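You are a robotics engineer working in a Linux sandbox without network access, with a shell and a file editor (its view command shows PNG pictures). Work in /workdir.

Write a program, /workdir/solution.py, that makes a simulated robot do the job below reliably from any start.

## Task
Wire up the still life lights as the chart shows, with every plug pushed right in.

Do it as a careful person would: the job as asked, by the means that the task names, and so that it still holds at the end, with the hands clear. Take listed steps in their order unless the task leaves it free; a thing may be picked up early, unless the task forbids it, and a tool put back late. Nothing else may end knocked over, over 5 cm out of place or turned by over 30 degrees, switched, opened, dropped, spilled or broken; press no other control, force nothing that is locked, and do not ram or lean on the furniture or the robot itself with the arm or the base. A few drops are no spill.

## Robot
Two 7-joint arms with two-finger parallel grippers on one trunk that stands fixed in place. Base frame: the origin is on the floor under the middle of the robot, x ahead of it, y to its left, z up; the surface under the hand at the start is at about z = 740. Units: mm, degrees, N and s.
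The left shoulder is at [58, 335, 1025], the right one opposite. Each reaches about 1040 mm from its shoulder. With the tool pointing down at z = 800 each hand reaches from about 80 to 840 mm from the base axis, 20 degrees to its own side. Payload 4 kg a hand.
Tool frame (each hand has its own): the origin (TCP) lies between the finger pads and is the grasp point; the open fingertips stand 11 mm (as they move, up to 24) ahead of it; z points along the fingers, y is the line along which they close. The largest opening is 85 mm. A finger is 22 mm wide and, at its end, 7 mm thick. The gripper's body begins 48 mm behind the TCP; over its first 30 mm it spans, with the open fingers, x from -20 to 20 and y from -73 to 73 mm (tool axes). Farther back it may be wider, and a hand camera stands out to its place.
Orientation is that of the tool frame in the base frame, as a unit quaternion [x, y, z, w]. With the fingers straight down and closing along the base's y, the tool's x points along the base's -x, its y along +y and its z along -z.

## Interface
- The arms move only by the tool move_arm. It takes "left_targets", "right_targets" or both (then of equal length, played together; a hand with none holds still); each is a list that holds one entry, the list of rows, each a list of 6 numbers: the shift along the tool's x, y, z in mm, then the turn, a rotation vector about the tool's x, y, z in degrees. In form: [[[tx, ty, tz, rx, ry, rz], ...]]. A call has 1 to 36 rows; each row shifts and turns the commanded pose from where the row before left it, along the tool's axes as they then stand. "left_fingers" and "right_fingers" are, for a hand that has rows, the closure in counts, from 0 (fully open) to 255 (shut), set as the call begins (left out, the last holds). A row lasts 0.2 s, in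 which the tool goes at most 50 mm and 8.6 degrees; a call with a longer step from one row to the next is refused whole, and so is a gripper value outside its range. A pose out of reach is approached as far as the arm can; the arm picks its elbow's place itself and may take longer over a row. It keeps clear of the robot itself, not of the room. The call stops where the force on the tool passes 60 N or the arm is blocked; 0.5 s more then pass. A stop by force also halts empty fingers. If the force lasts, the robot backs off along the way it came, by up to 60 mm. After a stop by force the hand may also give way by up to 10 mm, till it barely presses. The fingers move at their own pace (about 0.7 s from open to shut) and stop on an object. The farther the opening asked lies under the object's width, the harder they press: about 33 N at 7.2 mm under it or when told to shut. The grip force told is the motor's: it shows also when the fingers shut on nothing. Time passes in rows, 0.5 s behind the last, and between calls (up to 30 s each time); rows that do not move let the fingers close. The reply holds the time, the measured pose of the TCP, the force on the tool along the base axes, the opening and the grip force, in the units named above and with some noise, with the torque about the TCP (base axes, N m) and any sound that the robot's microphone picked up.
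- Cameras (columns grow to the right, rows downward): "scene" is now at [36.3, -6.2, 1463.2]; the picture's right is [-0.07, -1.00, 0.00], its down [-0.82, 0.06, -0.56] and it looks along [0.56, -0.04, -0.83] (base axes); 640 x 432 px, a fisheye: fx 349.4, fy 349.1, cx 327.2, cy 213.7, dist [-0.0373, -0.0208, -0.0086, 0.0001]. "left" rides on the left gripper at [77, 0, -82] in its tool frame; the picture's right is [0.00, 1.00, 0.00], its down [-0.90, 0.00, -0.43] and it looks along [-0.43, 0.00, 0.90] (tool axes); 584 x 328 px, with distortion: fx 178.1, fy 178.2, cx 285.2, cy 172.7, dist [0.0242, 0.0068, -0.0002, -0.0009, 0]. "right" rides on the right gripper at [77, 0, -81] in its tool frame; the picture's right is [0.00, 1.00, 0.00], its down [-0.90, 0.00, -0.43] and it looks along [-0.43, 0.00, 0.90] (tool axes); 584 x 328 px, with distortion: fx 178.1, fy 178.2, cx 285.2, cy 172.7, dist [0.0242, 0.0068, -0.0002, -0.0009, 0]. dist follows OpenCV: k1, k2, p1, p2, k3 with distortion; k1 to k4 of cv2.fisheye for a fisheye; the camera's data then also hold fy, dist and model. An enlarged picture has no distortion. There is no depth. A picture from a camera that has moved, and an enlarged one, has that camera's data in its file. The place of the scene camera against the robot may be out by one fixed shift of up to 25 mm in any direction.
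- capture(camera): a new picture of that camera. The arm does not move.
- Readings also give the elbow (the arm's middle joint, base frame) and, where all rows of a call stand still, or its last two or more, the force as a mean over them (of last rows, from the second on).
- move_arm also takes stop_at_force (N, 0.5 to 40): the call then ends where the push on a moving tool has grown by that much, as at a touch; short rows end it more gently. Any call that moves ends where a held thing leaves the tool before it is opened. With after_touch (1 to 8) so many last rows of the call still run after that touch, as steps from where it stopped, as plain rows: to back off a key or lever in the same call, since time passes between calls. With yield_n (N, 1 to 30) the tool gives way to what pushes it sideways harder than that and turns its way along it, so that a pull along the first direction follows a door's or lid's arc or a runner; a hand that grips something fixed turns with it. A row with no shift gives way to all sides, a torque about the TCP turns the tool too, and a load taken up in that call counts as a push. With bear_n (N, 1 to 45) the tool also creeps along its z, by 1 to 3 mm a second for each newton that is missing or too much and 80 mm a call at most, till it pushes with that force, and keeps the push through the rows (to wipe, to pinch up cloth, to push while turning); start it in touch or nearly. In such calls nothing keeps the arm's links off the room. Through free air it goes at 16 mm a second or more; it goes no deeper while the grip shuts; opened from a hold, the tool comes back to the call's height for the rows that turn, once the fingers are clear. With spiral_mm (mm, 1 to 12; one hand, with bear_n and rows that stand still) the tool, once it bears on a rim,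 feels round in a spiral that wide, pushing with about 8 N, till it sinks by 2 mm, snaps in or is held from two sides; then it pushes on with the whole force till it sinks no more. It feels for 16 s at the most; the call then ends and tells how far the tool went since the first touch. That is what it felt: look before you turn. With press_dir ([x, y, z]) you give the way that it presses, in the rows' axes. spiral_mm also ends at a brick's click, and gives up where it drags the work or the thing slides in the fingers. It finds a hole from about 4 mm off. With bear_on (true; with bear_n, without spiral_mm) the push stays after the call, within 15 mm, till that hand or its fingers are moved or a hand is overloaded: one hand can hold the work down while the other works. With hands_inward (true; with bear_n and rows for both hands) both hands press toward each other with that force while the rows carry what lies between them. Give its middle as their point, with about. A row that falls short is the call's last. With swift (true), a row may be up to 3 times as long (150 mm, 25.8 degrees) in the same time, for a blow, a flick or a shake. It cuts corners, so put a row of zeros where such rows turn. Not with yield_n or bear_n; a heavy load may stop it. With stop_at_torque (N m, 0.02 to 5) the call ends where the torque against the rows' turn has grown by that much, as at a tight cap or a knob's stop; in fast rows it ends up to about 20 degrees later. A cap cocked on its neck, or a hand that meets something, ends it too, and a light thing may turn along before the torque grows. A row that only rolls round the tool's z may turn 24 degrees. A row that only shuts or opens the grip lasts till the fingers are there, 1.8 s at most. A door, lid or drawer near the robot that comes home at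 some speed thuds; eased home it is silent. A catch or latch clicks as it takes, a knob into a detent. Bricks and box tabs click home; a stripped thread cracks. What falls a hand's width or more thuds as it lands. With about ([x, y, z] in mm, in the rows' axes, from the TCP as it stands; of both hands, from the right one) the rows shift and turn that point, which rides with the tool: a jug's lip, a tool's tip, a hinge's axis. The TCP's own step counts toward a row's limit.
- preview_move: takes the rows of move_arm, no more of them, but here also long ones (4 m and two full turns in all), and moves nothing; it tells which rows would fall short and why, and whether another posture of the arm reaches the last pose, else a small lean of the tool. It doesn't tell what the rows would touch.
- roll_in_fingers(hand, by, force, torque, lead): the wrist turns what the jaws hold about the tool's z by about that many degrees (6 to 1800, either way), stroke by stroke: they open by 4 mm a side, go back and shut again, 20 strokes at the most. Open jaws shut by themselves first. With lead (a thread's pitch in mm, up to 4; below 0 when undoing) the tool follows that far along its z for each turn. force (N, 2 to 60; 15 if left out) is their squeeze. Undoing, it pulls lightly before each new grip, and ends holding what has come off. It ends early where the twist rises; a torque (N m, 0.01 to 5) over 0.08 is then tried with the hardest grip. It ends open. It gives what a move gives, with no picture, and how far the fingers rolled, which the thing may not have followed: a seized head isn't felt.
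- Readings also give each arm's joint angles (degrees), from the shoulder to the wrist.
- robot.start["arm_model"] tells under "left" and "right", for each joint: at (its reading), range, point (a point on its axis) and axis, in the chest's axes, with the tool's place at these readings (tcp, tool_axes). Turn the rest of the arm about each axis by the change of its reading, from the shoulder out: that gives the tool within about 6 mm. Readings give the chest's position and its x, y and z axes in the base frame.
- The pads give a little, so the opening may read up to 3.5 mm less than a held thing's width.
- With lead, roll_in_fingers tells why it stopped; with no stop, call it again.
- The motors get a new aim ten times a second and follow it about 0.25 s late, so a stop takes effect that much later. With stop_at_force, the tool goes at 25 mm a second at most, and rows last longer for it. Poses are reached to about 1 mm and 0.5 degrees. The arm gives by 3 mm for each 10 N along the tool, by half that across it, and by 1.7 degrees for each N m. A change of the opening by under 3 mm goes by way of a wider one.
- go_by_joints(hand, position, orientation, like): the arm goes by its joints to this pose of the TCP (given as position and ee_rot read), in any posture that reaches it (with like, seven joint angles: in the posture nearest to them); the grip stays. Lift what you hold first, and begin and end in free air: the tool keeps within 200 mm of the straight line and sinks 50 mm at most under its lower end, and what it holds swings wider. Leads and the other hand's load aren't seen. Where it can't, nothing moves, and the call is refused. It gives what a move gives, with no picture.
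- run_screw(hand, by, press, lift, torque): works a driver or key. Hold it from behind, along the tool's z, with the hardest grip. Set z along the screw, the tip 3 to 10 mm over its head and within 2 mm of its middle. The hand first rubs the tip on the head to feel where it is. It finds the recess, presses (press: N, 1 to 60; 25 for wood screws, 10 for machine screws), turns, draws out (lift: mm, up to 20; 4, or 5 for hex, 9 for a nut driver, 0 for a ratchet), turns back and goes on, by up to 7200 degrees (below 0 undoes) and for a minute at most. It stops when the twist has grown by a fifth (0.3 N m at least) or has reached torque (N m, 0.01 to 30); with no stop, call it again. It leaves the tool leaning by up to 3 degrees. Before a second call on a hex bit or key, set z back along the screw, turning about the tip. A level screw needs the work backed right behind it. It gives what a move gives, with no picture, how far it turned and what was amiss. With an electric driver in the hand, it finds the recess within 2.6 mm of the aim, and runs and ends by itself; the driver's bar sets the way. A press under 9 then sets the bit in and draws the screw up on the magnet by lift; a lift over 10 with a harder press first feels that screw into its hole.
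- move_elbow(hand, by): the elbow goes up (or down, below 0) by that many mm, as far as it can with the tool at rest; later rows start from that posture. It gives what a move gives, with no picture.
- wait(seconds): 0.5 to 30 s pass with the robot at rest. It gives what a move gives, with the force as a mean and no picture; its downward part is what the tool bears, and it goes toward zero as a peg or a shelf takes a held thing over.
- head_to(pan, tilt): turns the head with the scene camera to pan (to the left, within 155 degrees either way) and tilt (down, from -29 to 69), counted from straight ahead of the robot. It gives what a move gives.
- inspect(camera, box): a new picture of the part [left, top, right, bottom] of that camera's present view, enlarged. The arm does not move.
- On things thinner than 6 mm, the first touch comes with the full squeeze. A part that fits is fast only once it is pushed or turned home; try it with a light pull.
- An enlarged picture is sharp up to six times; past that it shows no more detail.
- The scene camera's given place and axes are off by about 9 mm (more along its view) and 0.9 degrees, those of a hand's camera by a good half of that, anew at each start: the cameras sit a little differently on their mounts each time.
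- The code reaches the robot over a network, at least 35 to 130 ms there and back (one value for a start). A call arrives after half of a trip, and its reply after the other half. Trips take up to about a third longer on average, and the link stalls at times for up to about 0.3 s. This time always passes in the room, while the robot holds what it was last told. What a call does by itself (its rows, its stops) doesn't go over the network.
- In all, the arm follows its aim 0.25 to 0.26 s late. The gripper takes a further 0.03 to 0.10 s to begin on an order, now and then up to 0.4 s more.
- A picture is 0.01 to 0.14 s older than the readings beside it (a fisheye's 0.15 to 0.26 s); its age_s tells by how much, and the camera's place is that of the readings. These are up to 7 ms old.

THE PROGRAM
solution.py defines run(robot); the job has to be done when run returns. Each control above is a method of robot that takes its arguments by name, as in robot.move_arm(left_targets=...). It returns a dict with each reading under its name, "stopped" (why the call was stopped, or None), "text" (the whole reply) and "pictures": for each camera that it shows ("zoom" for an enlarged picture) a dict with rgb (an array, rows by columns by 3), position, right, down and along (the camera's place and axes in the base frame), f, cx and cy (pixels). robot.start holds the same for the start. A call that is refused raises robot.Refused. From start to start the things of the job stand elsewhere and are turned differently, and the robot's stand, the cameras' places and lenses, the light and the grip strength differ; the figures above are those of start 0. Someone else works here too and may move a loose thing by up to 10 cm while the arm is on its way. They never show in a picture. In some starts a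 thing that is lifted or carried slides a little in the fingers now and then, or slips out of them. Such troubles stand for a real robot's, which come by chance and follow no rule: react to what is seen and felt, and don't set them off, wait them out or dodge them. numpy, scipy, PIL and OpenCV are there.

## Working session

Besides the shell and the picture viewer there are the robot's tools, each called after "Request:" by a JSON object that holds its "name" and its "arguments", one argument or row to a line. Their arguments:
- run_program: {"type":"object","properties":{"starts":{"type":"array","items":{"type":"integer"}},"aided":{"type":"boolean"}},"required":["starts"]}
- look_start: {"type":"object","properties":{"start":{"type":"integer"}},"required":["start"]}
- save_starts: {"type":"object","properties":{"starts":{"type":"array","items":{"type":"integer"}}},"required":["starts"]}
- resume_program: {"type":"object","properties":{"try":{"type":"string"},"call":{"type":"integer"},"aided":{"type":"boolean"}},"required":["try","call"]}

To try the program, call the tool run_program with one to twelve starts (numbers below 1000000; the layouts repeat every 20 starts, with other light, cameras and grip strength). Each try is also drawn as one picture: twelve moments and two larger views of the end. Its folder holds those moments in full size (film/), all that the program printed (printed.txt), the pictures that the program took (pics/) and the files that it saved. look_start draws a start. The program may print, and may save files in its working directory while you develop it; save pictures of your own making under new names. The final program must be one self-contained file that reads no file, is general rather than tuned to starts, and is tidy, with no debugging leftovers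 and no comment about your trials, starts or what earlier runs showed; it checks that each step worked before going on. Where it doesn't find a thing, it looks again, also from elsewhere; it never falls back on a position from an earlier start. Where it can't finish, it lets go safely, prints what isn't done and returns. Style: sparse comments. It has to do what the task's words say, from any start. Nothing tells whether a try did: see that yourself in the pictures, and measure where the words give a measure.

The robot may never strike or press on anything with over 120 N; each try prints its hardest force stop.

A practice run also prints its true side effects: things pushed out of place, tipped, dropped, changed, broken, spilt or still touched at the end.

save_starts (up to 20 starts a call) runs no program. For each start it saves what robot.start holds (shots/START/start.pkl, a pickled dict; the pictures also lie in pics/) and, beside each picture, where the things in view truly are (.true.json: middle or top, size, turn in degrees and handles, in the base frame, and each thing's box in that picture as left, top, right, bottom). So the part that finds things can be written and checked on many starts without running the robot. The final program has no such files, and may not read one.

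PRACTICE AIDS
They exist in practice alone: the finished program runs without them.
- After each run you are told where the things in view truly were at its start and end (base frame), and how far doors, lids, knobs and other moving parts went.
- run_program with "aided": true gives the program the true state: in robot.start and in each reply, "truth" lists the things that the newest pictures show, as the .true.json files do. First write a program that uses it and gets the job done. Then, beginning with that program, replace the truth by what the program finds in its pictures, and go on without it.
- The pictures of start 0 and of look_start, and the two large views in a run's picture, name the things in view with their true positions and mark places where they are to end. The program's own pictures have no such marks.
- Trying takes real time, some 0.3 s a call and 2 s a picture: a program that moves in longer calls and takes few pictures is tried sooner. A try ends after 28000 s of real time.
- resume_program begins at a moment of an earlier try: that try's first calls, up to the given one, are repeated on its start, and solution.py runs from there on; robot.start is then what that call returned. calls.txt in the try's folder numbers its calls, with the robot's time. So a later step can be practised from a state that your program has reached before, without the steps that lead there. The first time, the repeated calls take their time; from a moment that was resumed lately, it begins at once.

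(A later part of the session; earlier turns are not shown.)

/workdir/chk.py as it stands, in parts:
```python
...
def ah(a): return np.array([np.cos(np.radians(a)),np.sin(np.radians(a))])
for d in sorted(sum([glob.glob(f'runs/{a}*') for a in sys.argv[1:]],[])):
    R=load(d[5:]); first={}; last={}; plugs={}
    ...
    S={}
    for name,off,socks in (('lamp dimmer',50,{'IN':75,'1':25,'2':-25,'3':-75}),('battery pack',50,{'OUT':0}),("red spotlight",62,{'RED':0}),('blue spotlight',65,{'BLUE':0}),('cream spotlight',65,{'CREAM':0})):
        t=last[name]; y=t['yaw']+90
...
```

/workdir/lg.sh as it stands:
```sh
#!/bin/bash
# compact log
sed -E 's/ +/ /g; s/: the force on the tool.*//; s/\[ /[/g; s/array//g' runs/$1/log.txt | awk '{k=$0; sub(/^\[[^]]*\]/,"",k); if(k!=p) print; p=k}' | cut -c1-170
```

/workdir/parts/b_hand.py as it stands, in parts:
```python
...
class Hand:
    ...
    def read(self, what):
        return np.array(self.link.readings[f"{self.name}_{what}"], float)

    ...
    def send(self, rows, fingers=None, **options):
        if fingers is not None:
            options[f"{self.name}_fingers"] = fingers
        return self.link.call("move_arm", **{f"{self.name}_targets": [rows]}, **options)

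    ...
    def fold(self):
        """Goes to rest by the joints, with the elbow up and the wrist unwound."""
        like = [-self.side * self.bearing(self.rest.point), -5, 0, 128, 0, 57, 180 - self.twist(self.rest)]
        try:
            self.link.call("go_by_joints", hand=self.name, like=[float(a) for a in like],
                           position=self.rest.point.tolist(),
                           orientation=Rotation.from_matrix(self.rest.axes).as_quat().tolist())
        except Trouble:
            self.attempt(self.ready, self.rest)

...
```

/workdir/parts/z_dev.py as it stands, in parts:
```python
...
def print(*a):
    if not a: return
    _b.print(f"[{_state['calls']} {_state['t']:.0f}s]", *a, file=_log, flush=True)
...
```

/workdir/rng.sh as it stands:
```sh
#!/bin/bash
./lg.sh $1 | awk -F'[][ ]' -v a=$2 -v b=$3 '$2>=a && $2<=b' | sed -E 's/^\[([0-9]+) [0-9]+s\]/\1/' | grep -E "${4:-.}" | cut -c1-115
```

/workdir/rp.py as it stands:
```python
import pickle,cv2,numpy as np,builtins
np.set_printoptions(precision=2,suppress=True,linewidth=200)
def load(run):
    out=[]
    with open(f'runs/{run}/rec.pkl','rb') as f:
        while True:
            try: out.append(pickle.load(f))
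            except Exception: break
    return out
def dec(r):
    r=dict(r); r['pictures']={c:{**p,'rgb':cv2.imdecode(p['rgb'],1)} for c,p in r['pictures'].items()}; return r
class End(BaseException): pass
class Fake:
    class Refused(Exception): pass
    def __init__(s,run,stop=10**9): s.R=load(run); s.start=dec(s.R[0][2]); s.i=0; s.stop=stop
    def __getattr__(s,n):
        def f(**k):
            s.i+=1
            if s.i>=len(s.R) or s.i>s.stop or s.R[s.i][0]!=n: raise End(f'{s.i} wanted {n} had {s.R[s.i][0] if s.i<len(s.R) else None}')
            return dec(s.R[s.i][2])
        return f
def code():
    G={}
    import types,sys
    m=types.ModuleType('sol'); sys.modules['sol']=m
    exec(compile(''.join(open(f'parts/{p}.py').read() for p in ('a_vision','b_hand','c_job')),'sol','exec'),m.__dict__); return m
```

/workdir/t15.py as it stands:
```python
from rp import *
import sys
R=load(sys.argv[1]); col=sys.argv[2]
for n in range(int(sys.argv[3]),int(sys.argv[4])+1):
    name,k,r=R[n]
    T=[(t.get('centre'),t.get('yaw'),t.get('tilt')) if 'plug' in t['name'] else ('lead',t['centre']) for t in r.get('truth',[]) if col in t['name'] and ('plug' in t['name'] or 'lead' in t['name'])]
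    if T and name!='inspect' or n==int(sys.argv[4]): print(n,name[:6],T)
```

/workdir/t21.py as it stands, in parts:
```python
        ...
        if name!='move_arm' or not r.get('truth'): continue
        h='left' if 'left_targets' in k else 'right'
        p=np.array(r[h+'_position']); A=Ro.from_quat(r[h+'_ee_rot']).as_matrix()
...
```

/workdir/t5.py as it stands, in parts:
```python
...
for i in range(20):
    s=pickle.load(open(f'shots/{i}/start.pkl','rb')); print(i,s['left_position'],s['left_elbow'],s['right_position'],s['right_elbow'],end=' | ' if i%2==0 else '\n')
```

```bash
cd /workdir && python t15.py 028_start118 yellow 40 130 | cut -c1-200
```

```text
41 previe [('lead', [448.0, -293.0, 743.0]), ([539.0, -251.0, 746.0], -79.0, 90), ([565.0, -291.0, 746.0], -78.0, 90)]
42 move_a [('lead', [448.0, -293.0, 743.0]), ([539.0, -251.0, 746.0], -79.0, 90), ([565.0, -291.0, 746.0], -78.0, 90)]
44 move_a [('lead', [448.0, -293.0, 743.0]), ([539.0, -251.0, 746.0], -79.0, 90), ([565.0, -291.0, 746.0], -78.0, 90)]
46 move_a [('lead', [448.0, -293.0, 743.0]), ([539.0, -251.0, 746.0], -79.0, 90), ([565.0, -291.0, 746.0], -78.0, 90)]
47 move_a [('lead', [448.0, -293.0, 743.0]), ([539.0, -251.0, 746.0], -79.0, 90), ([565.0, -291.0, 746.0], -78.0, 90)]
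48 move_a [('lead', [448.0, -293.0, 743.0]), ([539.0, -251.0, 746.0], -79.0, 90), ([565.0, -291.0, 746.0], -78.0, 90)]
49 move_a [('lead', [448.0, -293.0, 743.0]), ([539.0, -251.0, 746.0], -79.0, 90), ([565.0, -291.0, 746.0], -78.0, 90)]
50 move_a [('lead', [448.0, -293.0, 743.0]), ([539.0, -251.0, 746.0], -79.0, 90), ([565.0, -291.0, 746.0], -78.0, 90)]
51 move_a [('lead', [448.0, -293.0, 743.0]), ([539.0, -249.0, 746.0], -78.0, 90), ([565.0, -291.0, 746.0], -78.0, 90)]
52 move_a [('lead', [448.0, -293.0, 745.0]), ([539.0, -249.0, 757.0], -78.0, 90), ([565.0, -291.0, 746.0], -78.0, 90)]
53 move_a [('lead', [457.0, -283.0, 771.0]), ([539.0, -250.0, 855.0], -78.0, 90), ([565.0, -291.0, 747.0], -78.0, 90)]
54 move_a [('lead', [484.0, -223.0, 986.0]), ([532.0, -246.0, 1199.0], -81.0, 135), ([465.0, -228.0, 762.0], 92.0, 19)]
55 previe [('lead', [482.0, -221.0, 986.0]), ([532.0, -246.0, 1199.0], -81.0, 135), ([465.0, -227.0, 762.0], 93.0, 17)]
56 move_a [('lead', [498.0, -228.0, 1204.0]), ([532.0, -244.0, 1420.0], -81.0, 135), ([502.0, -245.0, 978.0], 95.0, 12)]
57 move_a [('lead', [517.0, -655.0, 1077.0]), ([527.0, -694.0, 1292.0], -129.0, 135), ([508.0, -669.0, 851.0], 47.0, 12)]
58 move_a [('lead', [404.0, -555.0, 809.0]), ([434.0, -606.0, 905.0], -133.0, 96), ([510.0, -663.0, 752.0], 174.0, 63)]
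59 move_a [('lead', [481.0, -779.0, 720.0]), ([546.0, -725.0, 856.0], -128.0, 90), ([541.0, -825.0, 528.0], -148.0, 10)]
60 move_a [('lead', [450.0, -779.0, 685.0]), ([548.0, -724.0, 792.0], -128.0, 90), ([416.0, -796.0, 484.0], -107.0, 20)]
61 move_a [('lead', [451.0, -783.0, 674.0]), ([548.0, -724.0, 746.0], -128.0, 91), ([422.0, -808.0, 481.0], -98.0, 18)]
62 move_a [('lead', [449.0, -801.0, 648.0]), ([547.0, -724.0, 747.0], -95.0, 89), ([428.0, -817.0, 442.0], -114.0, 18)]
63 move_a [('lead', [550.0, -844.0, 412.0]), ([486.0, -843.0, 614.0], 168.0, 134), ([511.0, -826.0, 202.0], -21.0, 2)]
64 move_a [('lead', [609.0, -914.0, 3.0]), ([510.0, -864.0, 7.0], 40.0, 90), ([524.0, -912.0, 7.0], 97.0, 89)]
65 go_by_ [('lead', [609.0, -914.0, 3.0]), ([510.0, -864.0, 7.0], 40.0, 90), ([524.0, -912.0, 7.0], 97.0, 89)]
69 previe [('lead', [609.0, -914.0, 3.0]), ([510.0, -864.0, 7.0], 40.0, 90), ([524.0, -912.0, 7.0], 97.0, 89)]
70 move_a [('lead', [609.0, -914.0, 3.0]), ([510.0, -864.0, 7.0], 40.0, 90), ([524.0, -912.0, 7.0], 97.0, 89)]
72 move_a [('lead', [609.0, -914.0, 3.0]), ([510.0, -864.0, 7.0], 40.0, 90), ([524.0, -912.0, 7.0], 97.0, 89)]
74 move_a [('lead', [609.0, -914.0, 3.0]), ([510.0, -864.0, 7.0], 40.0, 90), ([524.0, -912.0, 7.0], 97.0, 89)]
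75 move_a [('lead', [609.0, -914.0, 3.0]), ([510.0, -864.0, 7.0], 40.0, 90), ([524.0, -912.0, 7.0], 97.0, 89)]
76 move_a [('lead', [609.0, -914.0, 3.0]), ([510.0, -864.0, 7.0], 40.0, 90), ([524.0, -912.0, 7.0], 97.0, 89)]
77 move_a [('lead', [609.0, -914.0, 3.0]), ([510.0, -864.0, 7.0], 40.0, 90), ([524.0, -912.0, 7.0], 97.0, 89)]
78 move_a [('lead', [609.0, -914.0, 3.0]), ([510.0, -864.0, 7.0], 40.0, 90), ([524.0, -912.0, 7.0], 97.0, 89)]
79 move_a [('lead', [609.0, -914.0, 3.0]), ([510.0, -864.0, 7.0], 40.0, 90), ([524.0, -912.0, 7.0], 97.0, 89)]
80 move_a [('lead', [609.0, -914.0, 3.0]), ([510.0, -864.0, 7.0], 40.0, 90), ([524.0, -912.0, 7.0], 97.0, 89)]
81 previe [('lead', [609.0, -914.0, 3.0]), ([510.0, -864.0, 7.0], 40.0, 90), ([524.0, -912.0, 7.0], 97.0, 89)]
82 move_a [('lead', [609.0, -914.0, 3.0]), ([510.0, -864.0, 7.0], 40.0, 90), ([524.0, -912.0, 7.0], 97.0, 89)]
83 move_a [('lead', [609.0, -914.0, 3.0]), ([510.0, -864.0, 7.0], 40.0, 90), ([524.0, -912.0, 7.0], 97.0, 89)]
84 move_a [('lead', [609.0, -914.0, 3.0]), ([510.0, -864.0, 7.0], 40.0, 90), ([524.0, -912.0, 7.0], 97.0, 89)]
85 move_a [('lead', [609.0, -914.0, 3.0]), ([510.0, -864.0, 7.0], 40.0, 90), ([524.0, -912.0, 7.0], 97.0, 89)]
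86 move_a [('lead', [609.0, -914.0, 3.0]), ([510.0, -864.0, 7.0], 40.0, 90), ([524.0, -912.0, 7.0], 97.0, 89)]
87 move_a [('lead', [609.0, -914.0, 3.0]), ([510.0, -864.0, 7.0], 40.0, 90), ([524.0, -912.0, 7.0], 97.0, 89)]
88 move_a [('lead', [609.0, -914.0, 3.0]), ([510.0, -864.0, 7.0], 40.0, 90), ([524.0, -912.0, 7.0], 97.0, 89)]
89 move_a [('lead', [609.0, -914.0, 3.0]), ([510.0, -864.0, 7.0], 40.0, 90), ([524.0, -912.0, 7.0], 97.0, 89)]
90 move_a [('lead', [609.0, -914.0, 3.0]), ([510.0, -864.0, 7.0], 40.0, 90), ([524.0, -912.0, 7.0], 97.0, 89)]
91 go_by_ [('lead', [609.0, -914.0, 3.0]), ([510.0, -864.0, 7.0], 40.0, 90), ([524.0, -912.0, 7.0], 97.0, 89)]
95 previe [('lead', [609.0, -914.0, 3.0]), ([510.0, -864.0, 7.0], 40.0, 90), ([524.0, -912.0, 7.0], 97.0, 89)]
96 previe [('lead', [609.0, -914.0, 3.0]), ([510.0, -864.0, 7.0], 40.0, 90), ([524.0, -912.0, 7.0], 97.0, 89)]
97 previe [('lead', [609.0, -914.0, 3.0]), ([510.0, -864.0, 7.0], 40.0, 90), ([524.0, -912.0, 7.0], 97.0, 89)]
98 move_a [('lead', [609.0, -914.0, 3.0]), ([510.0, -864.0, 7.0], 40.0, 90), ([524.0, -912.0, 7.0], 97.0, 89)]
100 move_a [('lead', [609.0, -914.0, 3.0]), ([510.0, -864.0, 7.0], 40.0, 90), ([524.0, -912.0, 7.0], 97.0, 89)]
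102 move_a [('lead', [609.0, -914.0, 3.0]), ([510.0, -864.0, 7.0], 40.0, 90), ([524.0, -912.0, 7.0], 97.0, 89)]
103 move_a [('lead', [609.0, -914.0, 3.0]), ([510.0, -864.0, 7.0], 40.0, 90), ([524.0, -912.0, 7.0], 97.0, 89)]
104 move_a [('lead', [609.0, -914.0, 3.0]), ([510.0, -864.0, 7.0], 40.0, 90), ([524.0, -912.0, 7.0], 97.0, 89)]
105 move_a [('lead', [609.0, -914.0, 3.0]), ([510.0, -864.0, 7.0], 40.0, 90), ([524.0, -912.0, 7.0], 97.0, 89)]
106 move_a [('lead', [609.0, -914.0, 3.0]), ([510.0, -864.0, 7.0], 40.0, 90), ([524.0, -912.0, 7.0], 97.0, 89)]
107 move_a [('lead', [609.0, -914.0, 3.0]), ([510.0, -864.0, 7.0], 40.0, 90), ([524.0, -912.0, 7.0], 97.0, 89)]
108 move_a [('lead', [609.0, -914.0, 3.0]), ([510.0, -864.0, 7.0], 40.0, 90), ([524.0, -912.0, 7.0], 97.0, 89)]
109 move_a [('lead', [609.0, -914.0, 3.0]), ([510.0, -864.0, 7.0], 40.0, 90), ([524.0, -912.0, 7.0], 97.0, 89)]
110 previe [('lead', [609.0, -914.0, 3.0]), ([510.0, -864.0, 7.0], 40.0, 90), ([524.0, -912.0, 7.0], 97.0, 89)]
111 move_a [('lead', [609.0, -914.0, 3.0]), ([510.0, -864.0, 7.0], 40.0, 90), ([524.0, -912.0, 7.0], 97.0, 89)]
112 move_a [('lead', [609.0, -914.0, 3.0]), ([510.0, -864.0, 7.0], 40.0, 90), ([524.0, -912.0, 7.0], 97.0, 89)]
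113 move_a [('lead', [609.0, -914.0, 3.0]), ([510.0, -864.0, 7.0], 40.0, 90), ([524.0, -912.0, 7.0], 97.0, 89)]
114 move_a [('lead', [609.0, -914.0, 3.0]), ([510.0, -864.0, 7.0], 40.0, 90), ([524.0, -912.0, 7.0], 97.0, 89)]
116 move_a [('lead', [609.0, -914.0, 3.0]), ([510.0, -864.0, 7.0], 40.0, 90), ([524.0, -912.0, 7.0], 97.0, 89)]
117 move_a [('lead', [609.0, -914.0, 3.0]), ([510.0, -864.0, 7.0], 40.0, 90), ([524.0, -912.0, 7.0], 97.0, 89)]
119 move_a [('lead', [609.0, -914.0, 3.0]), ([510.0, -864.0, 7.0], 40.0, 90), ([524.0, -912.0, 7.0], 97.0, 89)]
121 move_a [('lead', [609.0, -914.0, 3.0]), ([510.0, -864.0, 7.0], 40.0, 90), ([524.0, -912.0, 7.0], 97.0, 89)]
123 move_a [('lead', [609.0, -914.0, 3.0]), ([510.0, -864.0, 7.0], 40.0, 90), ([524.0, -912.0, 7.0], 97.0, 89)]
124 move_a [('lead', [609.0, -914.0, 3.0]), ([510.0, -864.0, 7.0], 40.0, 90), ([524.0, -912.0, 7.0], 97.0, 89)]
125 move_a [('lead', [609.0, -914.0, 3.0]), ([510.0, -864.0, 7.0], 40.0, 90), ([524.0, -912.0, 7.0], 97.0, 89)]
126 move_a [('lead', [609.0, -914.0, 3.0]), ([510.0, -864.0, 7.0], 40.0, 90), ([524.0, -912.0, 7.0], 97.0, 89)]
127 move_a [('lead', [609.0, -914.0, 3.0]), ([510.0, -864.0, 7.0], 40.0, 90), ([524.0, -912.0, 7.0], 97.0, 89)]
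128 move_a [('lead', [609.0, -914.0, 3.0]), ([510.0, -864.0, 7.0], 40.0, 90), ([524.0, -912.0, 7.0], 97.0, 89)]
129 move_a [('lead', [609.0, -914.0, 3.0]), ([510.0, -864.0, 7.0], 40.0, 90), ([524.0, -912.0, 7.0], 97.0, 89)]
130 move_a [('lead', [609.0, -914.0, 3.0]), ([510.0, -864.0, 7.0], 40.0, 90), ([524.0, -912.0, 7.0], 97.0, 89)]
```

View /workdir/runs/028_start118/film.png

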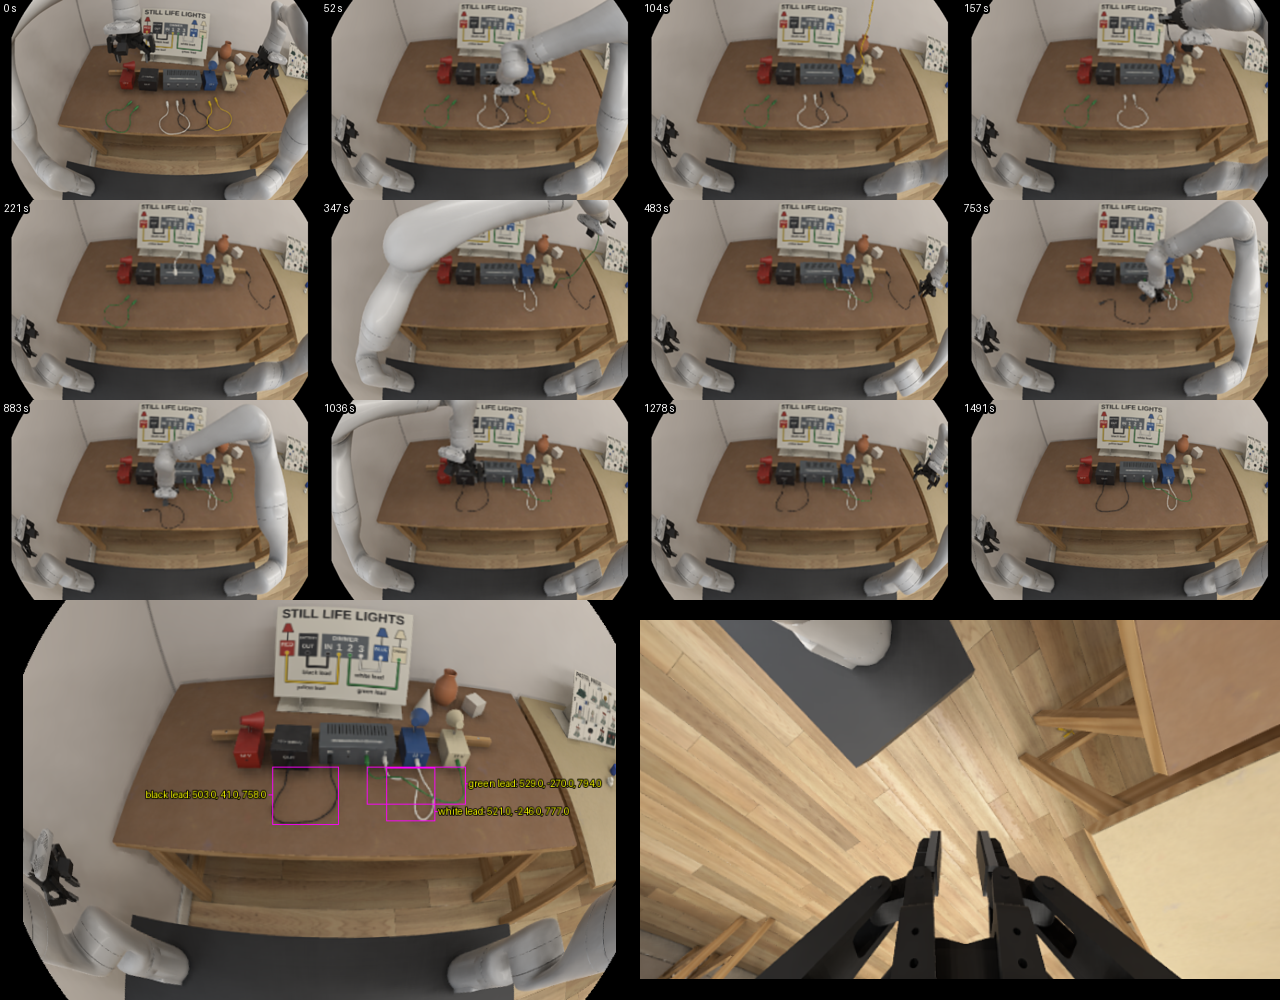

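```bash
cd /workdir && cat > t22.py <<'EOF'
# parking: where the trailing plug is after laying and at the end (relative to the row's middle)
from rp import *
import sys,glob,re
for d in sorted(sum([glob.glob(f'runs/{a}*') for a in sys.argv[1:]],[])):
    run=d[5:]
    try: R=load(run)
    except Exception: continue
    L=open(d+'/log.txt').read()
    dim=next((t for n,k,r in R for t in r.get('truth') or [] if t['name']=='lamp dimmer'),None)
    if not dim: continue
    o=np.array([dim['centre'][0]-50,dim['centre'][1],740]); out=[]
    for m in re.finditer(r'\[(\d+) \d+s\] CLEAR (\w+)',L):
        n0,c=int(m[1]),m[2]; seq=[]
        for n in range(n0+1,len(R)):
            name,k,r=R[n]
            if name=='go_by_joints': break
            if name=='move_arm':
                P=[t for t in r.get('truth') or [] if t['name']==c+' plug']
                if len(P)==2: seq.append((np.array(r['right_position']),r['right_gripper_width'],P))
        hi=[i for i,s in enumerate(seq) if s[0][2]>1200]
        if not hi or hi[-1]+1>=len(seq): continue
        s=seq[hi[-1]+1]; j=int(np.argmax([np.linalg.norm(t['centre']-s[0]) for t in s[2]]))
        a=s[2][j]; b=seq[-1][2][j]; h=seq[-1][2][1-j]
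        f=lambda t:'(%4.0f,%4.0f)'%tuple((t['centre']-o)[:2])
        out.append(f"{c[0]} laid {f(a)} t{a['tilt']:3d} end {f(b)} skid {np.linalg.norm(np.subtract(b['centre'],a['centre'])[:2]):3.0f} held {f(h)}")
    print(run[:3],run[9:].rjust(3),int(o[0]),int(o[1]),' | '.join(out))
EOF
python t22.py 021 023 025 027 028; grep -h -E "bear|snap" runs/028_start114/log.txt | cut -c1-90
```

```text
021  60 676 -2 y laid (-109,-583) t 72 end (-115,-592) skid  11 held ( -72,-619) | b laid (-107,-403) t 73 end (-107,-394) skid   9 held ( -73,-486)
021  68 514 -46 y laid ( -78,-549) t 63 end (-114,-739) skid 193 held ( -97,-634) | b laid (-102,-450) t 75 end (-110,-462) skid  14 held ( -59,-487)
021  69 566 -57 y laid (-129,-558) t 74 end (-138,-568) skid  13 held ( -82,-534) | b laid ( -90,-452) t 71 end ( -97,-460) skid  11 held ( -63,-488)
021  71 585 -100 y laid (-132,-567) t 73 end (-140,-577) skid  13 held ( -80,-623) | b laid ( -92,-440) t 63 end ( -98,-447) skid   9 held ( -79,-488)
021  73 535 50 y laid (-129,-572) t 75 end (-137,-586) skid  16 held ( -83,-622) | b laid (-122,-442) t 71 end (-125,-452) skid  10 held ( -82,-489)
021  74 670 -53 y laid (-107,-568) t 73 end (-114,-581) skid  15 held ( -67,-626) | b laid ( -98,-451) t 83 end (-101,-460) skid   9 held ( -69,-492)
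021  75 471 -4 y laid ( -97,-544) t 71 end ( -87,-534) skid  14 held ( -67,-621) | b laid ( -98,-442) t 72 end (-105,-456) skid  16 held (-100,-393)
021  76 635 50 y laid (-121,-521) t 72 end (-115,-509) skid  13 held ( -85,-619) | b laid (-100,-423) t 63 end (-104,-434) skid  12 held ( -81,-485)
021  78 622 -99 y laid (-118,-567) t 63 end (-109,-556) skid  14 held ( -82,-627) | b laid (-117,-439) t 71 end (-121,-445) skid   7 held ( -79,-492)
021  79 522 -96 y laid ( -97,-530) t 71 end ( -88,-524) skid  11 held ( -70,-623) | b laid (-163,-416) t 71 end (-162,-425) skid   9 held ( -69,-488)
023 117 675 53 y laid (-136,-532) t 72 end (-129,-523) skid  11 held ( -76,-618) | b laid ( -85,-420) t 63 end ( -90,-430) skid  11 held ( -73,-482)
023 137 675 53 y laid (-130,-525) t 72 end (-127,-519) skid   7 held ( -75,-618) | b laid (-131,-433) t 71 end (-131,-443) skid  10 held ( -74,-481)
023  81 635 50 y laid (-140,-573) t 73 end (-144,-582) skid  10 held ( -82,-624) | b laid (-143,-460) t 71 end (-146,-471) skid  11 held ( -83,-489)
023  82 627 -58 y laid (-129,-561) t 75 end (-137,-574) skid  15 held ( -73,-618) | b laid ( -89,-410) t 64 end (  83,-331) skid 189 held ( -68,-491)
023  87 579 -1 y laid ( -61,-523) t 63 end ( -66,-533) skid  11 held ( -75,-623) | b laid (-132,-404) t 71 end (-133,-412) skid   8 held ( -75,-487)
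023  88 514 -46 y laid ( -97,-560) t 75 end (-105,-573) skid  15 held ( -35,-620) | b laid ( -47,-386) t 63 end (  99,-346) skid 151 held ( -30,-489)
023  89 566 -57 y laid (-123,-556) t 73 end (-128,-564) skid   9 held ( -63,-625) | b laid (-106,-417) t 74 end (-111,-434) skid  18 held ( -62,-486)
023  90 532 -52 y laid (-125,-562) t 74 end (-131,-573) skid  13 held ( -49,-622) | b laid (-109,-431) t 71 end (-113,-441) skid  11 held ( -49,-487)
023  93 535 50 y laid (-121,-564) t 75 end (-123,-570) skid   6 held ( -51,-622) | b laid ( -89,-445) t 72 end ( -92,-452) skid   8 held ( -52,-488)
023  95 471 -4 y laid ( -26,-532) t 72 end ( -21,-526) skid   8 held (  13,-620) | b laid ( -38,-429) t 75 end ( -39,-436) skid   7 held (  13,-487)
023  96 635 50 y laid (-134,-537) t 72 end (-130,-530) skid   8 held ( -84,-626) | b laid (-130,-443) t 72 end (-131,-450) skid   7 held ( -85,-488)
023  97 675 53 y laid (-125,-534) t 72 end (-119,-523) skid  13 held ( -74,-619) | b laid (-143,-435) t 73 end (-143,-447) skid  12 held ( -78,-481)
025  81 635 50 y laid (-146,-565) t 73 end (-149,-575) skid  10 held ( -82,-624) | b laid (-141,-433) t 75 end (-141,-452) skid  19 held ( -80,-489)
025  88 514 -46 y laid ( -51,-568) t 64 end ( 150,-595) skid 203 held ( -28,-635) | b laid ( -72,-444) t 63 end (  95,-450) skid 167 held ( -31,-494)
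025  93 535 50 y laid (-122,-564) t 73 end (-125,-574) skid  10 held ( -54,-624) | b laid (-103,-442) t 71 end (-106,-453) skid  11 held ( -52,-492)
025  97 675 53 y laid (-118,-539) t 71 end (-113,-528) skid  12 held ( -72,-616) | b laid (-129,-433) t 72 end (-129,-439) skid   6 held ( -75,-479)
027  81 635 50 y laid (-147,-564) t 73 end (-150,-573) skid   9 held ( -82,-624) | b laid (-137,-436) t 73 end (-139,-453) skid  17 held ( -80,-490)
027  93 535 50 y laid (-108,-561) t 73 end (-113,-571) skid  11 held ( -53,-622) | b laid (-117,-440) t 71 end (-119,-449) skid   9 held ( -52,-490)
028 110 532 -52 y laid (-125,-537) t 74 end (-108,-539) skid  17 held ( -49,-623) | b laid (-116,-432) t 72 end (-121,-446) skid  15 held ( -53,-489)
028 111 585 -100 y laid (-133,-561) t 73 end (-138,-567) skid   8 held ( -81,-622) | b laid ( -88,-388) t 63 end (  74,-345) skid 168 held ( -79,-491)
028 112 685 50 y laid (-141,-566) t 76 end (-146,-582) skid  17 held ( -82,-623) | b laid (-141,-440) t 73 end (-143,-457) skid  17 held ( -82,-488)
028 113 535 50 y laid (-108,-560) t 74 end (-114,-573) skid  14 held ( -53,-625) | b laid (-116,-443) t 71 end (-118,-453) skid  10 held ( -53,-490)
028 114 670 -53 y laid (-133,-563) t 73 end (-137,-572) skid  10 held ( -66,-631) | b laid ( -97,-438) t 82 end (-100,-446) skid   9 held ( -68,-493)
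028 115 471 -4 y laid ( -59,-646) t 63 end ( -53,-638) skid  10 held (  12,-625) | b laid ( -42,-424) t 77 end ( -45,-444) skid  20 held (  11,-485)
028 116 635 50 y laid (-123,-553) t 64 end (-117,-544) skid  11 held ( -85,-625) | b laid (-100,-420) t 63 end (-101,-429) skid   9 held ( -81,-489)
028 118 622 -99 y laid (-112,-564) t 63 end ( -98,-813) skid 249 held (-112,-765) | b laid (-107,-573) t 63 end ( 117,-474) skid 245 held ( -71,-629)
028 119 522 -96 y laid ( -87,-529) t 72 end ( -80,-526) skid   8 held ( -42,-622) | b laid (-123,-436) t 72 end (-126,-443) skid   8 held ( -39,-492)
028 157 675 53 y laid (-127,-534) t 71 end (-123,-530) skid   6 held ( -73,-620) | b laid (-108,-463) t 63 end (-111,-470) skid   8 held ( -74,-486)
[123 239s]     > heard: snap
[124 240s]   bear [-10.   -0.8   5.4] at [ 655.5 -132.4  801.7]
[125 242s]   bear [-15.4  -1.2   7.4] at [ 655.7 -132.3  801.8]
[160 297s]     > heard: snap
[161 298s]   bear [-12.6   0.5   3.7] at [ 665.2 -229.8  800.6]
[162 300s]   bear [-15.7   0.6   5.2] at [ 666.5 -230.2  800.3]
[200 374s]     > heard: snap
[201 375s]   bear [-9.4 -1.2  2.2] at [652.3 -83.2 799.9]
[202 376s]   bear [-12.1  -2.8   3.9] at [654.2 -83.  799.8]
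[203 378s]   bear [-11.6  -3.3   3.4] at [658.3 -82.8 800. ]
[204 379s]   bear [-11.5  -3.4   4.6] at [659.6 -83.  799.9]
[234 428s]     > heard: snap
[235 430s]   bear [-15.5   0.8   6. ] at [ 665.6 -339.7  799.5]
[269 499s]     > heard: snap
[270 501s]   bear [-7.2 -0.3  0.9] at [655.   17.8 800.5]
[271 502s]   bear [-6.9  0.   0.9] at [657.8  18.9 800.4]
[272 504s]   bear [-8.2  0.7  2.5] at [660.7  20.3 800.3]
[273 505s]   bear [-7.7  1.4  2. ] at [663.6  21.2 800.5]
[305 556s]     > heard: snap
[306 557s]   bear [-12.9   1.6   4.7] at [647.1 123.4 800.7]
[307 559s]   bear [-19.7   2.    7.2] at [647.2 123.4 800.7]
[345 634s]     > heard: snap
[346 636s]   bear [-9.6 -0.9  1.4] at [664.6 -27.  799. ]
[347 637s]   bear [-10.    0.1   2.4] at [667.3 -25.8 798.8]
[348 639s]   bear [-15.8  -1.9   3.6] at [667.7 -25.3 798.9]
[377 688s]     > heard: snap
[378 690s]   bear [-9.4 -0.6  4.3] at [665.  260.7 800.4]
[379 691s]   bear [-14.5   0.2   4.8] at [665.2 260.6 800.5]
```

```bash
cd /workdir && cat > t23.py <<'EOF'
# bringing: where the trailing plug is after laying and at the end
from rp import *
import sys,glob,re
N=0; big=[]; T63=0; allp=[]
for d in sorted(sum([glob.glob(f'runs/{a}*') for a in sys.argv[1:]],[])):
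    run=d[5:]
    try: R=load(run)
    except Exception: continue
    L=open(d+'/log.txt').read()
    dim=next((t for n,k,r in R for t in r.get('truth') or [] if t['name']=='lamp dimmer'),None)
    if not dim: continue
    o=np.array([dim['centre'][0]-50,dim['centre'][1],740])
    for m in re.finditer(r'\[(\d+) \d+s\] BRING (\w+)',L):
        n0,c=int(m[1]),m[2]; seq=[]
        for n in range(n0+1,len(R)):
            name,k,r=R[n]
            if name=='go_by_joints': break
            if name=='move_arm':
                h='left' if 'left_targets' in k else 'right'
                P=[t for t in r.get('truth') or [] if t['name']==c+' plug']
                if len(P)==2: seq.append((np.array(r[h+'_position']),h,P,n))
        hi=[i for i,s in enumerate(seq) if s[0][2]>1200]
        if not hi or hi[-1]+1>=len(seq): continue
        s=seq[hi[-1]+1]; j=int(np.argmax([np.linalg.norm(t['centre']-s[0]) for t in s[2]]))
        a=s[2][j]; b=seq[-1][2][j]
        f=lambda t:'(%4.0f,%4.0f)'%tuple((t['centre']-o)[:2])
        sk=np.linalg.norm(np.subtract(b['centre'],a['centre'])[:2]); N+=1; T63+=a['tilt']<66; allp.append((b['centre']-o)[:2])
        if sk>45: print(run,s[3],c,s[1],f"laid {f(a)} t{a['tilt']} end {f(b)} t{b['tilt']} skid {sk:.0f}")
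print(N,T63); allp=np.array(allp); print(np.percentile(allp[:,0],[0,2,10,50,90,98,100]))
EOF
python t23.py 021 023 025 027 028; cat parts/x_land.py; ./rng.sh 028_start111 325 385
```

```text
021_start68 347 yellow right laid ( -23, 401) t64 end ( -24, 342) t90 skid 59
023_start82 276 black right laid (-125, 244) t63 end (-250, 359) t90 skid 170
027_start93 113 white left laid (-130,-202) t63 end (-219,-353) t90 skid 175
028_start118 450 black right laid (-165, 168) t63 end (-274,  83) t28 skid 138
158 27
[-274.   -180.46 -147.   -120.    -88.7   -65.82  -23.  ]


def run(robot):
    link = Link(robot)
    name = "right"
    hand = Hand(link, name)
    hold = Hold(hand)
    centre = hand.pose.place(hold.centre)
    landing = at_height(centre + 108 * ahead(hand.bearing(centre)), PLUG_Z)
    spot = landing + (30, -55, 0)
    def show(tag):
        T = [t for t in _state.get("truth", []) if t["name"].endswith("plug") and gap(t["centre"], landing) < 260 and not t["name"].startswith(("green", "white"))]
        _b.print(tag, [(t["name"][:3], (np.array(t["centre"]) - at_height(landing, 740)).astype(int).tolist(), int(wrap(t["yaw"] + 90)), t["tilt"]) for t in T])
    show("laid")
    hand.move(hold.hanging(landing, TABLE_Z + 200, 145, 22), step=18, blend=3, pause=0); show("200")
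    hand.move(hold.hanging(landing, TABLE_Z + 160, 140, 15), step=18, blend=3, pause=0); show("160")
    hand.move(hold.pose(spot, hand.bearing(spot)).at(CARRY_Z), step=22, blend=3); show("over")
    hand.move(hold.pose(spot, hand.bearing(spot)).shifted(2 * UP), step=12); show("down")
    hand.release(); show("free")
325 yellow plugs [(([-141., -579.]), -34, 1.22), (([-83., -635.]), -34, 1.21)]
326 right takes [-141. -579.] skew 0 crowd 0.0
330 plug [-138.2 -567.6 7.6] yaw -32.7 pitch -2.7 misfit 0.06
335 grasp off [0. -0.1 -0.9] force [0.2 -0.5 -0.2] width 12.7
337 landing [461. 246. 740.] True
344 1 off [-0.2 0.4 0. ] yaw 0.2
344 yaw 0.2 True
347 ring off [0.3 0. 0. ]
350 > heard: snap
350 push [-1.4 -0.8 -0.6] force [-7.6 -2.1 3.1]
351 bear [-10. -2.8 4. ] at [565.5 -73.7 799. ]
352 bear [-13.5 -2.6 4.5] at [565.7 -73.6 799.2]
359 CONNECT yellow
359 yellow plugs [(([-20., 246.]), 38, 1.24)]
361 BRING yellow
363 NOTE unplug 1
370 grasp off [1.5 -0.4 -0.3] force [0.3 -0.6 -0.4] width 12.8
371 > heard: pop
372 landing [461. 246. 740.] True
379 aside at [-99.7 5. 6.5]
381 > stopped in row 12 (right hand)
```

```bash
cd /workdir && ./rng.sh 028_start118 230 560 | cut -c1-170; ./rng.sh 028_start157 132 150
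```

```text
230 bear [-10.5 -1.7 3.2] at [615. -388.3 800.7]
231 bear [-13.9 -0.5 5.8] at [615.1 -388.3 800.7]
238 BRING black
240 black plugs [(([-88., -658.]), -64, 1.18)]
241 right takes [-88. -658.] skew 0 crowd 0.0
243 Looking again: the black plug is not where it was seen.
250 BRING black
252 black plugs [(([-88., -658.]), -64, 1.18)]
253 right takes [-88. -658.] skew 0 crowd 0.0
255 Looking again: the black plug is not where it was seen.
262 BRING black
264 black plugs [(([-88., -658.]), -64, 1.17)]
264 TUG black near [-88. -658. 6.5]
267 Looking again: the black cable is not where it was seen.
274 BRING black
276 black plugs [(([-88., -658.]), -64, 1.16)]
276 TUG black near [-88. -658. 6.5]
279 Looking again: the black cable is not where it was seen.
286 BRING black
288 black plugs [(([-88., -658.]), -64, 1.18)]
288 TUG black near [-88. -658. 6.5]
291 Looking again: the black cable is not where it was seen.
298 BRING black
300 black plugs [(([-88., -658.]), -64, 1.17)]
300 TUG black near [-88. -658. 6.5]
307 > stopped in row 7 (right hand)
308 grasp off [0.2 0.7 -0.2] force [-1.4 -1.2 1.7] width 3.1
324 BRING black
326 black plugs [(([-144., -525.]), -66, 1.07), (([-165., -477.]), 128, 1.0)]
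327 right takes [-165. -477.] skew 0 crowd 0.0
332 plug [-152.7 -458.1 9.5] yaw 129.6 pitch 19.8 misfit 0.35
338 grasp off [-0.5 -0. -0.9] force [-0.4 -0.5 0.5] width 5.3
338 Looking again: the black plug is not squarely in the fingers.
345 BRING black
347 black plugs [(([-145., -527.]), -64, 1.05), (([-169., -475.]), 128, 1.01)]
348 right takes [-145. -527.] skew 0 crowd 139.0
352 plug [-132.6 -500.2 7.4] yaw -64.7 pitch -1.3 misfit 0.08
355 > stopped in row 4 (right hand)
357 grasp off [0.5 -0.7 10.9] force [0.1 0.9 0.2] width 0.0
357 Looking again: the black plug is not squarely in the fingers.
364 BRING black
366 black plugs [(([-146., -528.]), -60, 1.06), (([-136., -508.]), -46, 1.03)]
367 right takes [-136. -508.] skew -30 crowd 159.0
371 plug [-133.7 -501.9 7.2] yaw -60.2 pitch 2.5 misfit 0.09
375 > stopped in row 5 (right hand)
376 grasp off [0.9 -1.5 11.4] force [2. -1.8 5.2] width 0.0
376 Looking again: the black plug is not squarely in the fingers.
383 BRING black
385 black plugs [(([-150., -529.]), -62, 0.96), (([-144., -507.]), -56, 0.91)]
386 right takes [-150. -529.] skew 30 crowd 131.0
390 plug [-137.9 -503.4 6.9] yaw -60.6 pitch -3.6 misfit 0.12
395 > stopped in row 4 (right hand)
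396 > stopped in row 3 (right hand)
397 grasp off [-0.2 0.1 10.7] force [0.2 0.3 0.5] width 0.2
397 Looking again: the black plug is not squarely in the fingers.
404 BRING black
406 black plugs [(([-151., -529.]), -62, 0.97), (([-144., -508.]), -56, 0.9)]
406 TUG black near [-165. -477. 6.5]
414 grasp off [0.2 0.3 0.1] force [0.1 0.3 -0.1] width 3.2
430 BRING black
432 black plugs [(([-137., 206.]), 122, 1.29), (([-118., -85.]), -50, 1.28)]
433 right takes [-118. -85.] skew 0 crowd 0.0
437 plug [-112.4 -80.2 5.7] yaw -49.7 pitch 1.2 misfit 0.08
443 grasp off [-1.1 0.1 0.5] force [0.3 0.1 -0.2] width 12.9
445 landing [504.2 116.3 740. ] True
452 IN off [3.5 -0.6 0. ] yaw 1.9
452 yaw 3.4 True
456 ring off [-0.3 0.4 0. ]
458 push [0.1 0.4 0.1] force [-5. -1.1 0.5]
459 push [1.5 0.5 0.2] force [-6.7 -0.8 1.2]
460 > heard: snap
460 push [3.8 0.4 -0.1] force [-7.1 -1.2 0.7]
461 bear [-6.8 0.7 -0.1] at [608.9 -25.7 800.8]
462 bear [-8.2 -0.7 1.2] at [611. -24.6 800.7]
463 bear [-9.8 -1.1 0.2] at [613.2 -23.7 800.7]
464 bear [-13.3 -0.6 1.9] at [613.3 -23.7 800.7]
471 CONNECT black
471 SEARCH black
483 black plugs []
483 BRING black
485 NOTE unplug IN
491 grasp off [-2.2 1.5 -0.4] force [-0.6 2.1 -0.1] width 12.8
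492 > heard: pop
493 landing [504.2 116.3 740. ] True
500 aside at [-98.9 74.9 6.5]
509 CONNECT black
509 black plugs [(([-183., 179.]), 102, 1.28), (([-82., 87.]), 26, 1.28)]
512 right takes [-82. 87.] skew 0 crowd 0.0
516 plug [-84.1 83.6 6.9] yaw 27.0 pitch -0.5 misfit 0.06
522 grasp off [-0.7 -1.1 -1. ] force [-0.3 -0.8 2.2] width 12.9
526 IN off [-0.1 1. 0. ] yaw 3.4
526 yaw 3.4 True
530 ring off [0.3 0.6 0. ]
534 push [-0.9 -0.8 -0. ] force [-7.8 -3.9 3.4]
535 push [1.8 -0.1 -0. ] force [-5.1 -2.3 1.5]
536 push [3.2 -0.1 -0.1] force [-7.3 -1.6 2.1]
537 > heard: snap
537 push [6. 0.7 0.2] force [-7.9 -2.8 2.3]
538 bear [-7.2 -1.4 2.4] at [610.6 -23.5 799.3]
539 bear [-9.6 -0.5 2.2] at [612.5 -23. 799.1]
540 bear [-11.5 -1.3 2.9] at [614.6 -22.1 799.3]
541 bear [-16.7 -2.9 5.1] at [614.8 -21.9 799.5]
548 CONNECT black
548 black plugs [(([-182., 179.]), 108, 1.28)]
551 left takes [-182. 179.] skew 0 crowd 0.0
555 plug [-178.3 168.8 6.9] yaw 108.1 pitch -0.1 misfit 0.06
560 grasp off [0.1 -0.1 -0.2] force [0.9 -0.8 -0.5] width 12.7
135 CONNECT white
135 white plugs [(([-164., -204.]), -12, 1.29)]
138 right takes [-164. -204.] skew 15 crowd 164.0
142 plug [-169.6 -202.6 7.4] yaw -12.6 pitch -3.0 misfit 0.09
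146 > stopped in row 4 (right hand)
148 grasp off [1. 0.2 11.6] force [2.6 -0.3 5.8] width 0.0
148 Looking again: the white plug is not squarely in the fingers.
```

```bash
cd /workdir && cat > t24.py <<'EOF'
# scene estimate against hand measurement of plugs: scale and turn per run
import sys,glob,re,numpy as np
for d in sorted(sum([glob.glob(f'runs/{a}*') for a in sys.argv[1:]],[])):
    try: L=open(d+'/log.txt').read()
    except Exception: continue
    P=np.array([[float(x) for x in m] for m in re.findall(r'takes \[ *(\S+) +(\S+?) *\].*\n.*  plug \[ *(\S+) +(\S+) ',L)])
    if len(P)<4: continue
    a=P[:,0]+1j*P[:,1]; b=P[:,2]+1j*P[:,3]
    k,t=np.linalg.lstsq(np.c_[a,np.ones(len(a))],b,rcond=None)[0]
    print(d[5:],f'scale {abs(k):.3f} turn {np.degrees(np.angle(k)):5.1f} max off {np.abs(a-b).max():4.0f} resid {np.abs(k*a+t-b).max():.1f}')
EOF
python t24.py 021 023 025 027 028; python - <<'EOF'
from rp import *
R=load('028_start118')
for n in (6,7,8,9,10):
    p=dec(R[n][2])['pictures']
    for c,q in p.items(): print(n,R[n][0],R[n][1],c,{k:(np.round(v,3).tolist() if k!='rgb' and k!='model' else getattr(v,'shape',v)) for k,v in q.items()})
EOF
cat rp.py
```

```text
021_start60 scale 0.983 turn  -1.1 max off   21 resid 3.1
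021_start67 scale 0.983 turn   0.3 max off    9 resid 3.4
021_start68 scale 0.988 turn   0.1 max off    9 resid 1.7
021_start69 scale 0.990 turn   0.7 max off    8 resid 1.8
021_start71 scale 0.974 turn  -0.2 max off   17 resid 1.4
021_start73 scale 0.984 turn   0.6 max off   10 resid 1.5
021_start74 scale 0.993 turn   0.4 max off    5 resid 1.9
021_start75 scale 0.993 turn  -0.4 max off    9 resid 1.3
021_start76 scale 0.988 turn   0.1 max off   10 resid 2.2
021_start77 scale 0.985 turn   0.2 max off   11 resid 4.1
021_start78 scale 0.967 turn   0.4 max off   25 resid 1.7
021_start79 scale 0.991 turn  -0.2 max off    4 resid 1.3
023_start117 scale 0.978 turn   0.8 max off   15 resid 2.5
023_start137 scale 0.993 turn   0.6 max off    6 resid 2.2
023_start81 scale 0.987 turn  -0.9 max off   14 resid 2.1
023_start82 scale 0.966 turn  -0.5 max off   29 resid 5.8
023_start87 scale 0.979 turn   0.2 max off    9 resid 1.3
023_start88 scale 1.002 turn  -0.2 max off    4 resid 1.5
023_start89 scale 0.991 turn   0.4 max off    7 resid 2.1
023_start90 scale 0.979 turn   0.2 max off   13 resid 1.6
023_start93 scale 1.012 turn   0.3 max off    7 resid 1.7
023_start95 scale 0.994 turn  -0.1 max off    5 resid 2.1
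023_start96 scale 1.004 turn   0.1 max off    5 resid 2.4
023_start97 scale 0.976 turn  -0.3 max off   17 resid 1.4
025_start81 scale 0.984 turn  -0.9 max off   15 resid 2.7
025_start88 scale 0.998 turn  -0.2 max off    6 resid 4.2
025_start93 scale 1.012 turn   0.3 max off   10 resid 3.1
025_start97 scale 0.974 turn  -0.3 max off   18 resid 4.2
027_start81 scale 0.986 turn  -0.9 max off   14 resid 1.9
027_start93 scale 1.014 turn   0.3 max off   10 resid 2.0
028_start110 scale 1.027 turn  -0.5 max off   19 resid 2.1
028_start111 scale 0.976 turn  -0.0 max off   12 resid 2.5
028_start112 scale 0.994 turn  -0.1 max off    4 resid 2.1
028_start113 scale 1.018 turn   0.1 max off   12 resid 1.2
028_start114 scale 0.993 turn   0.3 max off    6 resid 2.7
028_start115 scale 0.968 turn  -0.5 max off   27 resid 3.3
028_start116 scale 1.010 turn   0.5 max off    7 resid 1.5
028_start118 scale 0.960 turn   0.7 max off   30 resid 16.4
028_start119 scale 0.963 turn  -0.3 max off   27 resid 4.6
028_start157 scale 0.992 turn  -0.6 max off   13 resid 5.3
6 capture {'camera': 'scene'} scene {'position': [37.8, 0.2, 1464.5], 'right': [0.002, -1.0, 0.0], 'down': [-0.819, -0.002, -0.574], 'along': [0.574, 0.001, -0.819], 'f': 349.4, 'cx': 327.2, 'cy': 213.7, 'fy': 349.1, 'dist': [-0.037, -0.021, -0.009, 0.0], 'model': 'fisheye', 'age_s': 0.228, 'rgb': (432, 640, 3)}
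7 inspect {'camera': 'scene', 'box': [223, 47, 452, 123]} zoom {'position': [37.8, 0.2, 1464.5], 'right': [0.002, -1.0, 0.0], 'down': [-0.819, -0.002, -0.574], 'along': [0.574, 0.001, -0.819], 'f': 846.6, 'cx': 288.0, 'cy': 668.0, 'age_s': 0.244, 'rgb': (640, 640, 3)}
8 inspect {'camera': 'scene', 'box': [283, 161, 484, 289]} zoom {'position': [37.8, 0.2, 1464.5], 'right': [0.002, -1.0, 0.0], 'down': [-0.819, -0.002, -0.574], 'along': [0.574, 0.001, -0.819], 'f': 1022.5, 'cx': 132.3, 'cy': 282.4, 'age_s': 0.215, 'rgb': (640, 640, 3)}
9 inspect {'camera': 'scene', 'box': [125, 161, 313, 289]} zoom {'position': [37.8, 0.2, 1464.5], 'right': [0.002, -1.0, 0.0], 'down': [-0.819, -0.002, -0.574], 'along': [0.574, 0.001, -0.819], 'f': 997.5, 'cx': 680.4, 'cy': 280.8, 'age_s': 0.236, 'rgb': (640, 640, 3)}
10 inspect {'camera': 'scene', 'box': [435, 163, 597, 285]} zoom {'position': [37.8, 0.2, 1464.5], 'right': [0.002, -1.0, 0.0], 'down': [-0.819, -0.002, -0.574], 'along': [0.574, 0.001, -0.819], 'f': 866.6, 'cx': -277.4, 'cy': 283.4, 'age_s': 0.223, 'rgb': (640, 640, 3)}
import pickle,cv2,numpy as np,builtins
np.set_printoptions(precision=2,suppress=True,linewidth=200)
def load(run):
    out=[]
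    with open(f'runs/{run}/rec.pkl','rb') as f:
        while True:
            try: out.append(pickle.load(f))
            except Exception: break
    return out
def dec(r):
    r=dict(r); r['pictures']={c:{**p,'rgb':cv2.imdecode(p['rgb'],1)} for c,p in r['pictures'].items()}; return r
class End(BaseException): pass
class Fake:
    class Refused(Exception): pass
    def __init__(s,run,stop=10**9): s.R=load(run); s.start=dec(s.R[0][2]); s.i=0; s.stop=stop
    def __getattr__(s,n):
        def f(**k):
            s.i+=1
            if s.i>=len(s.R) or s.i>s.stop or s.R[s.i][0]!=n: raise End(f'{s.i} wanted {n} had {s.R[s.i][0] if s.i<len(s.R) else None}')
            return dec(s.R[s.i][2])
        return f
def code():
    G={}
    import types,sys
    m=types.ModuleType('sol'); sys.modules['sol']=m
    exec(compile(''.join(open(f'parts/{p}.py').read() for p in ('a_vision','b_hand','c_job')),'sol','exec'),m.__dict__); return m
```

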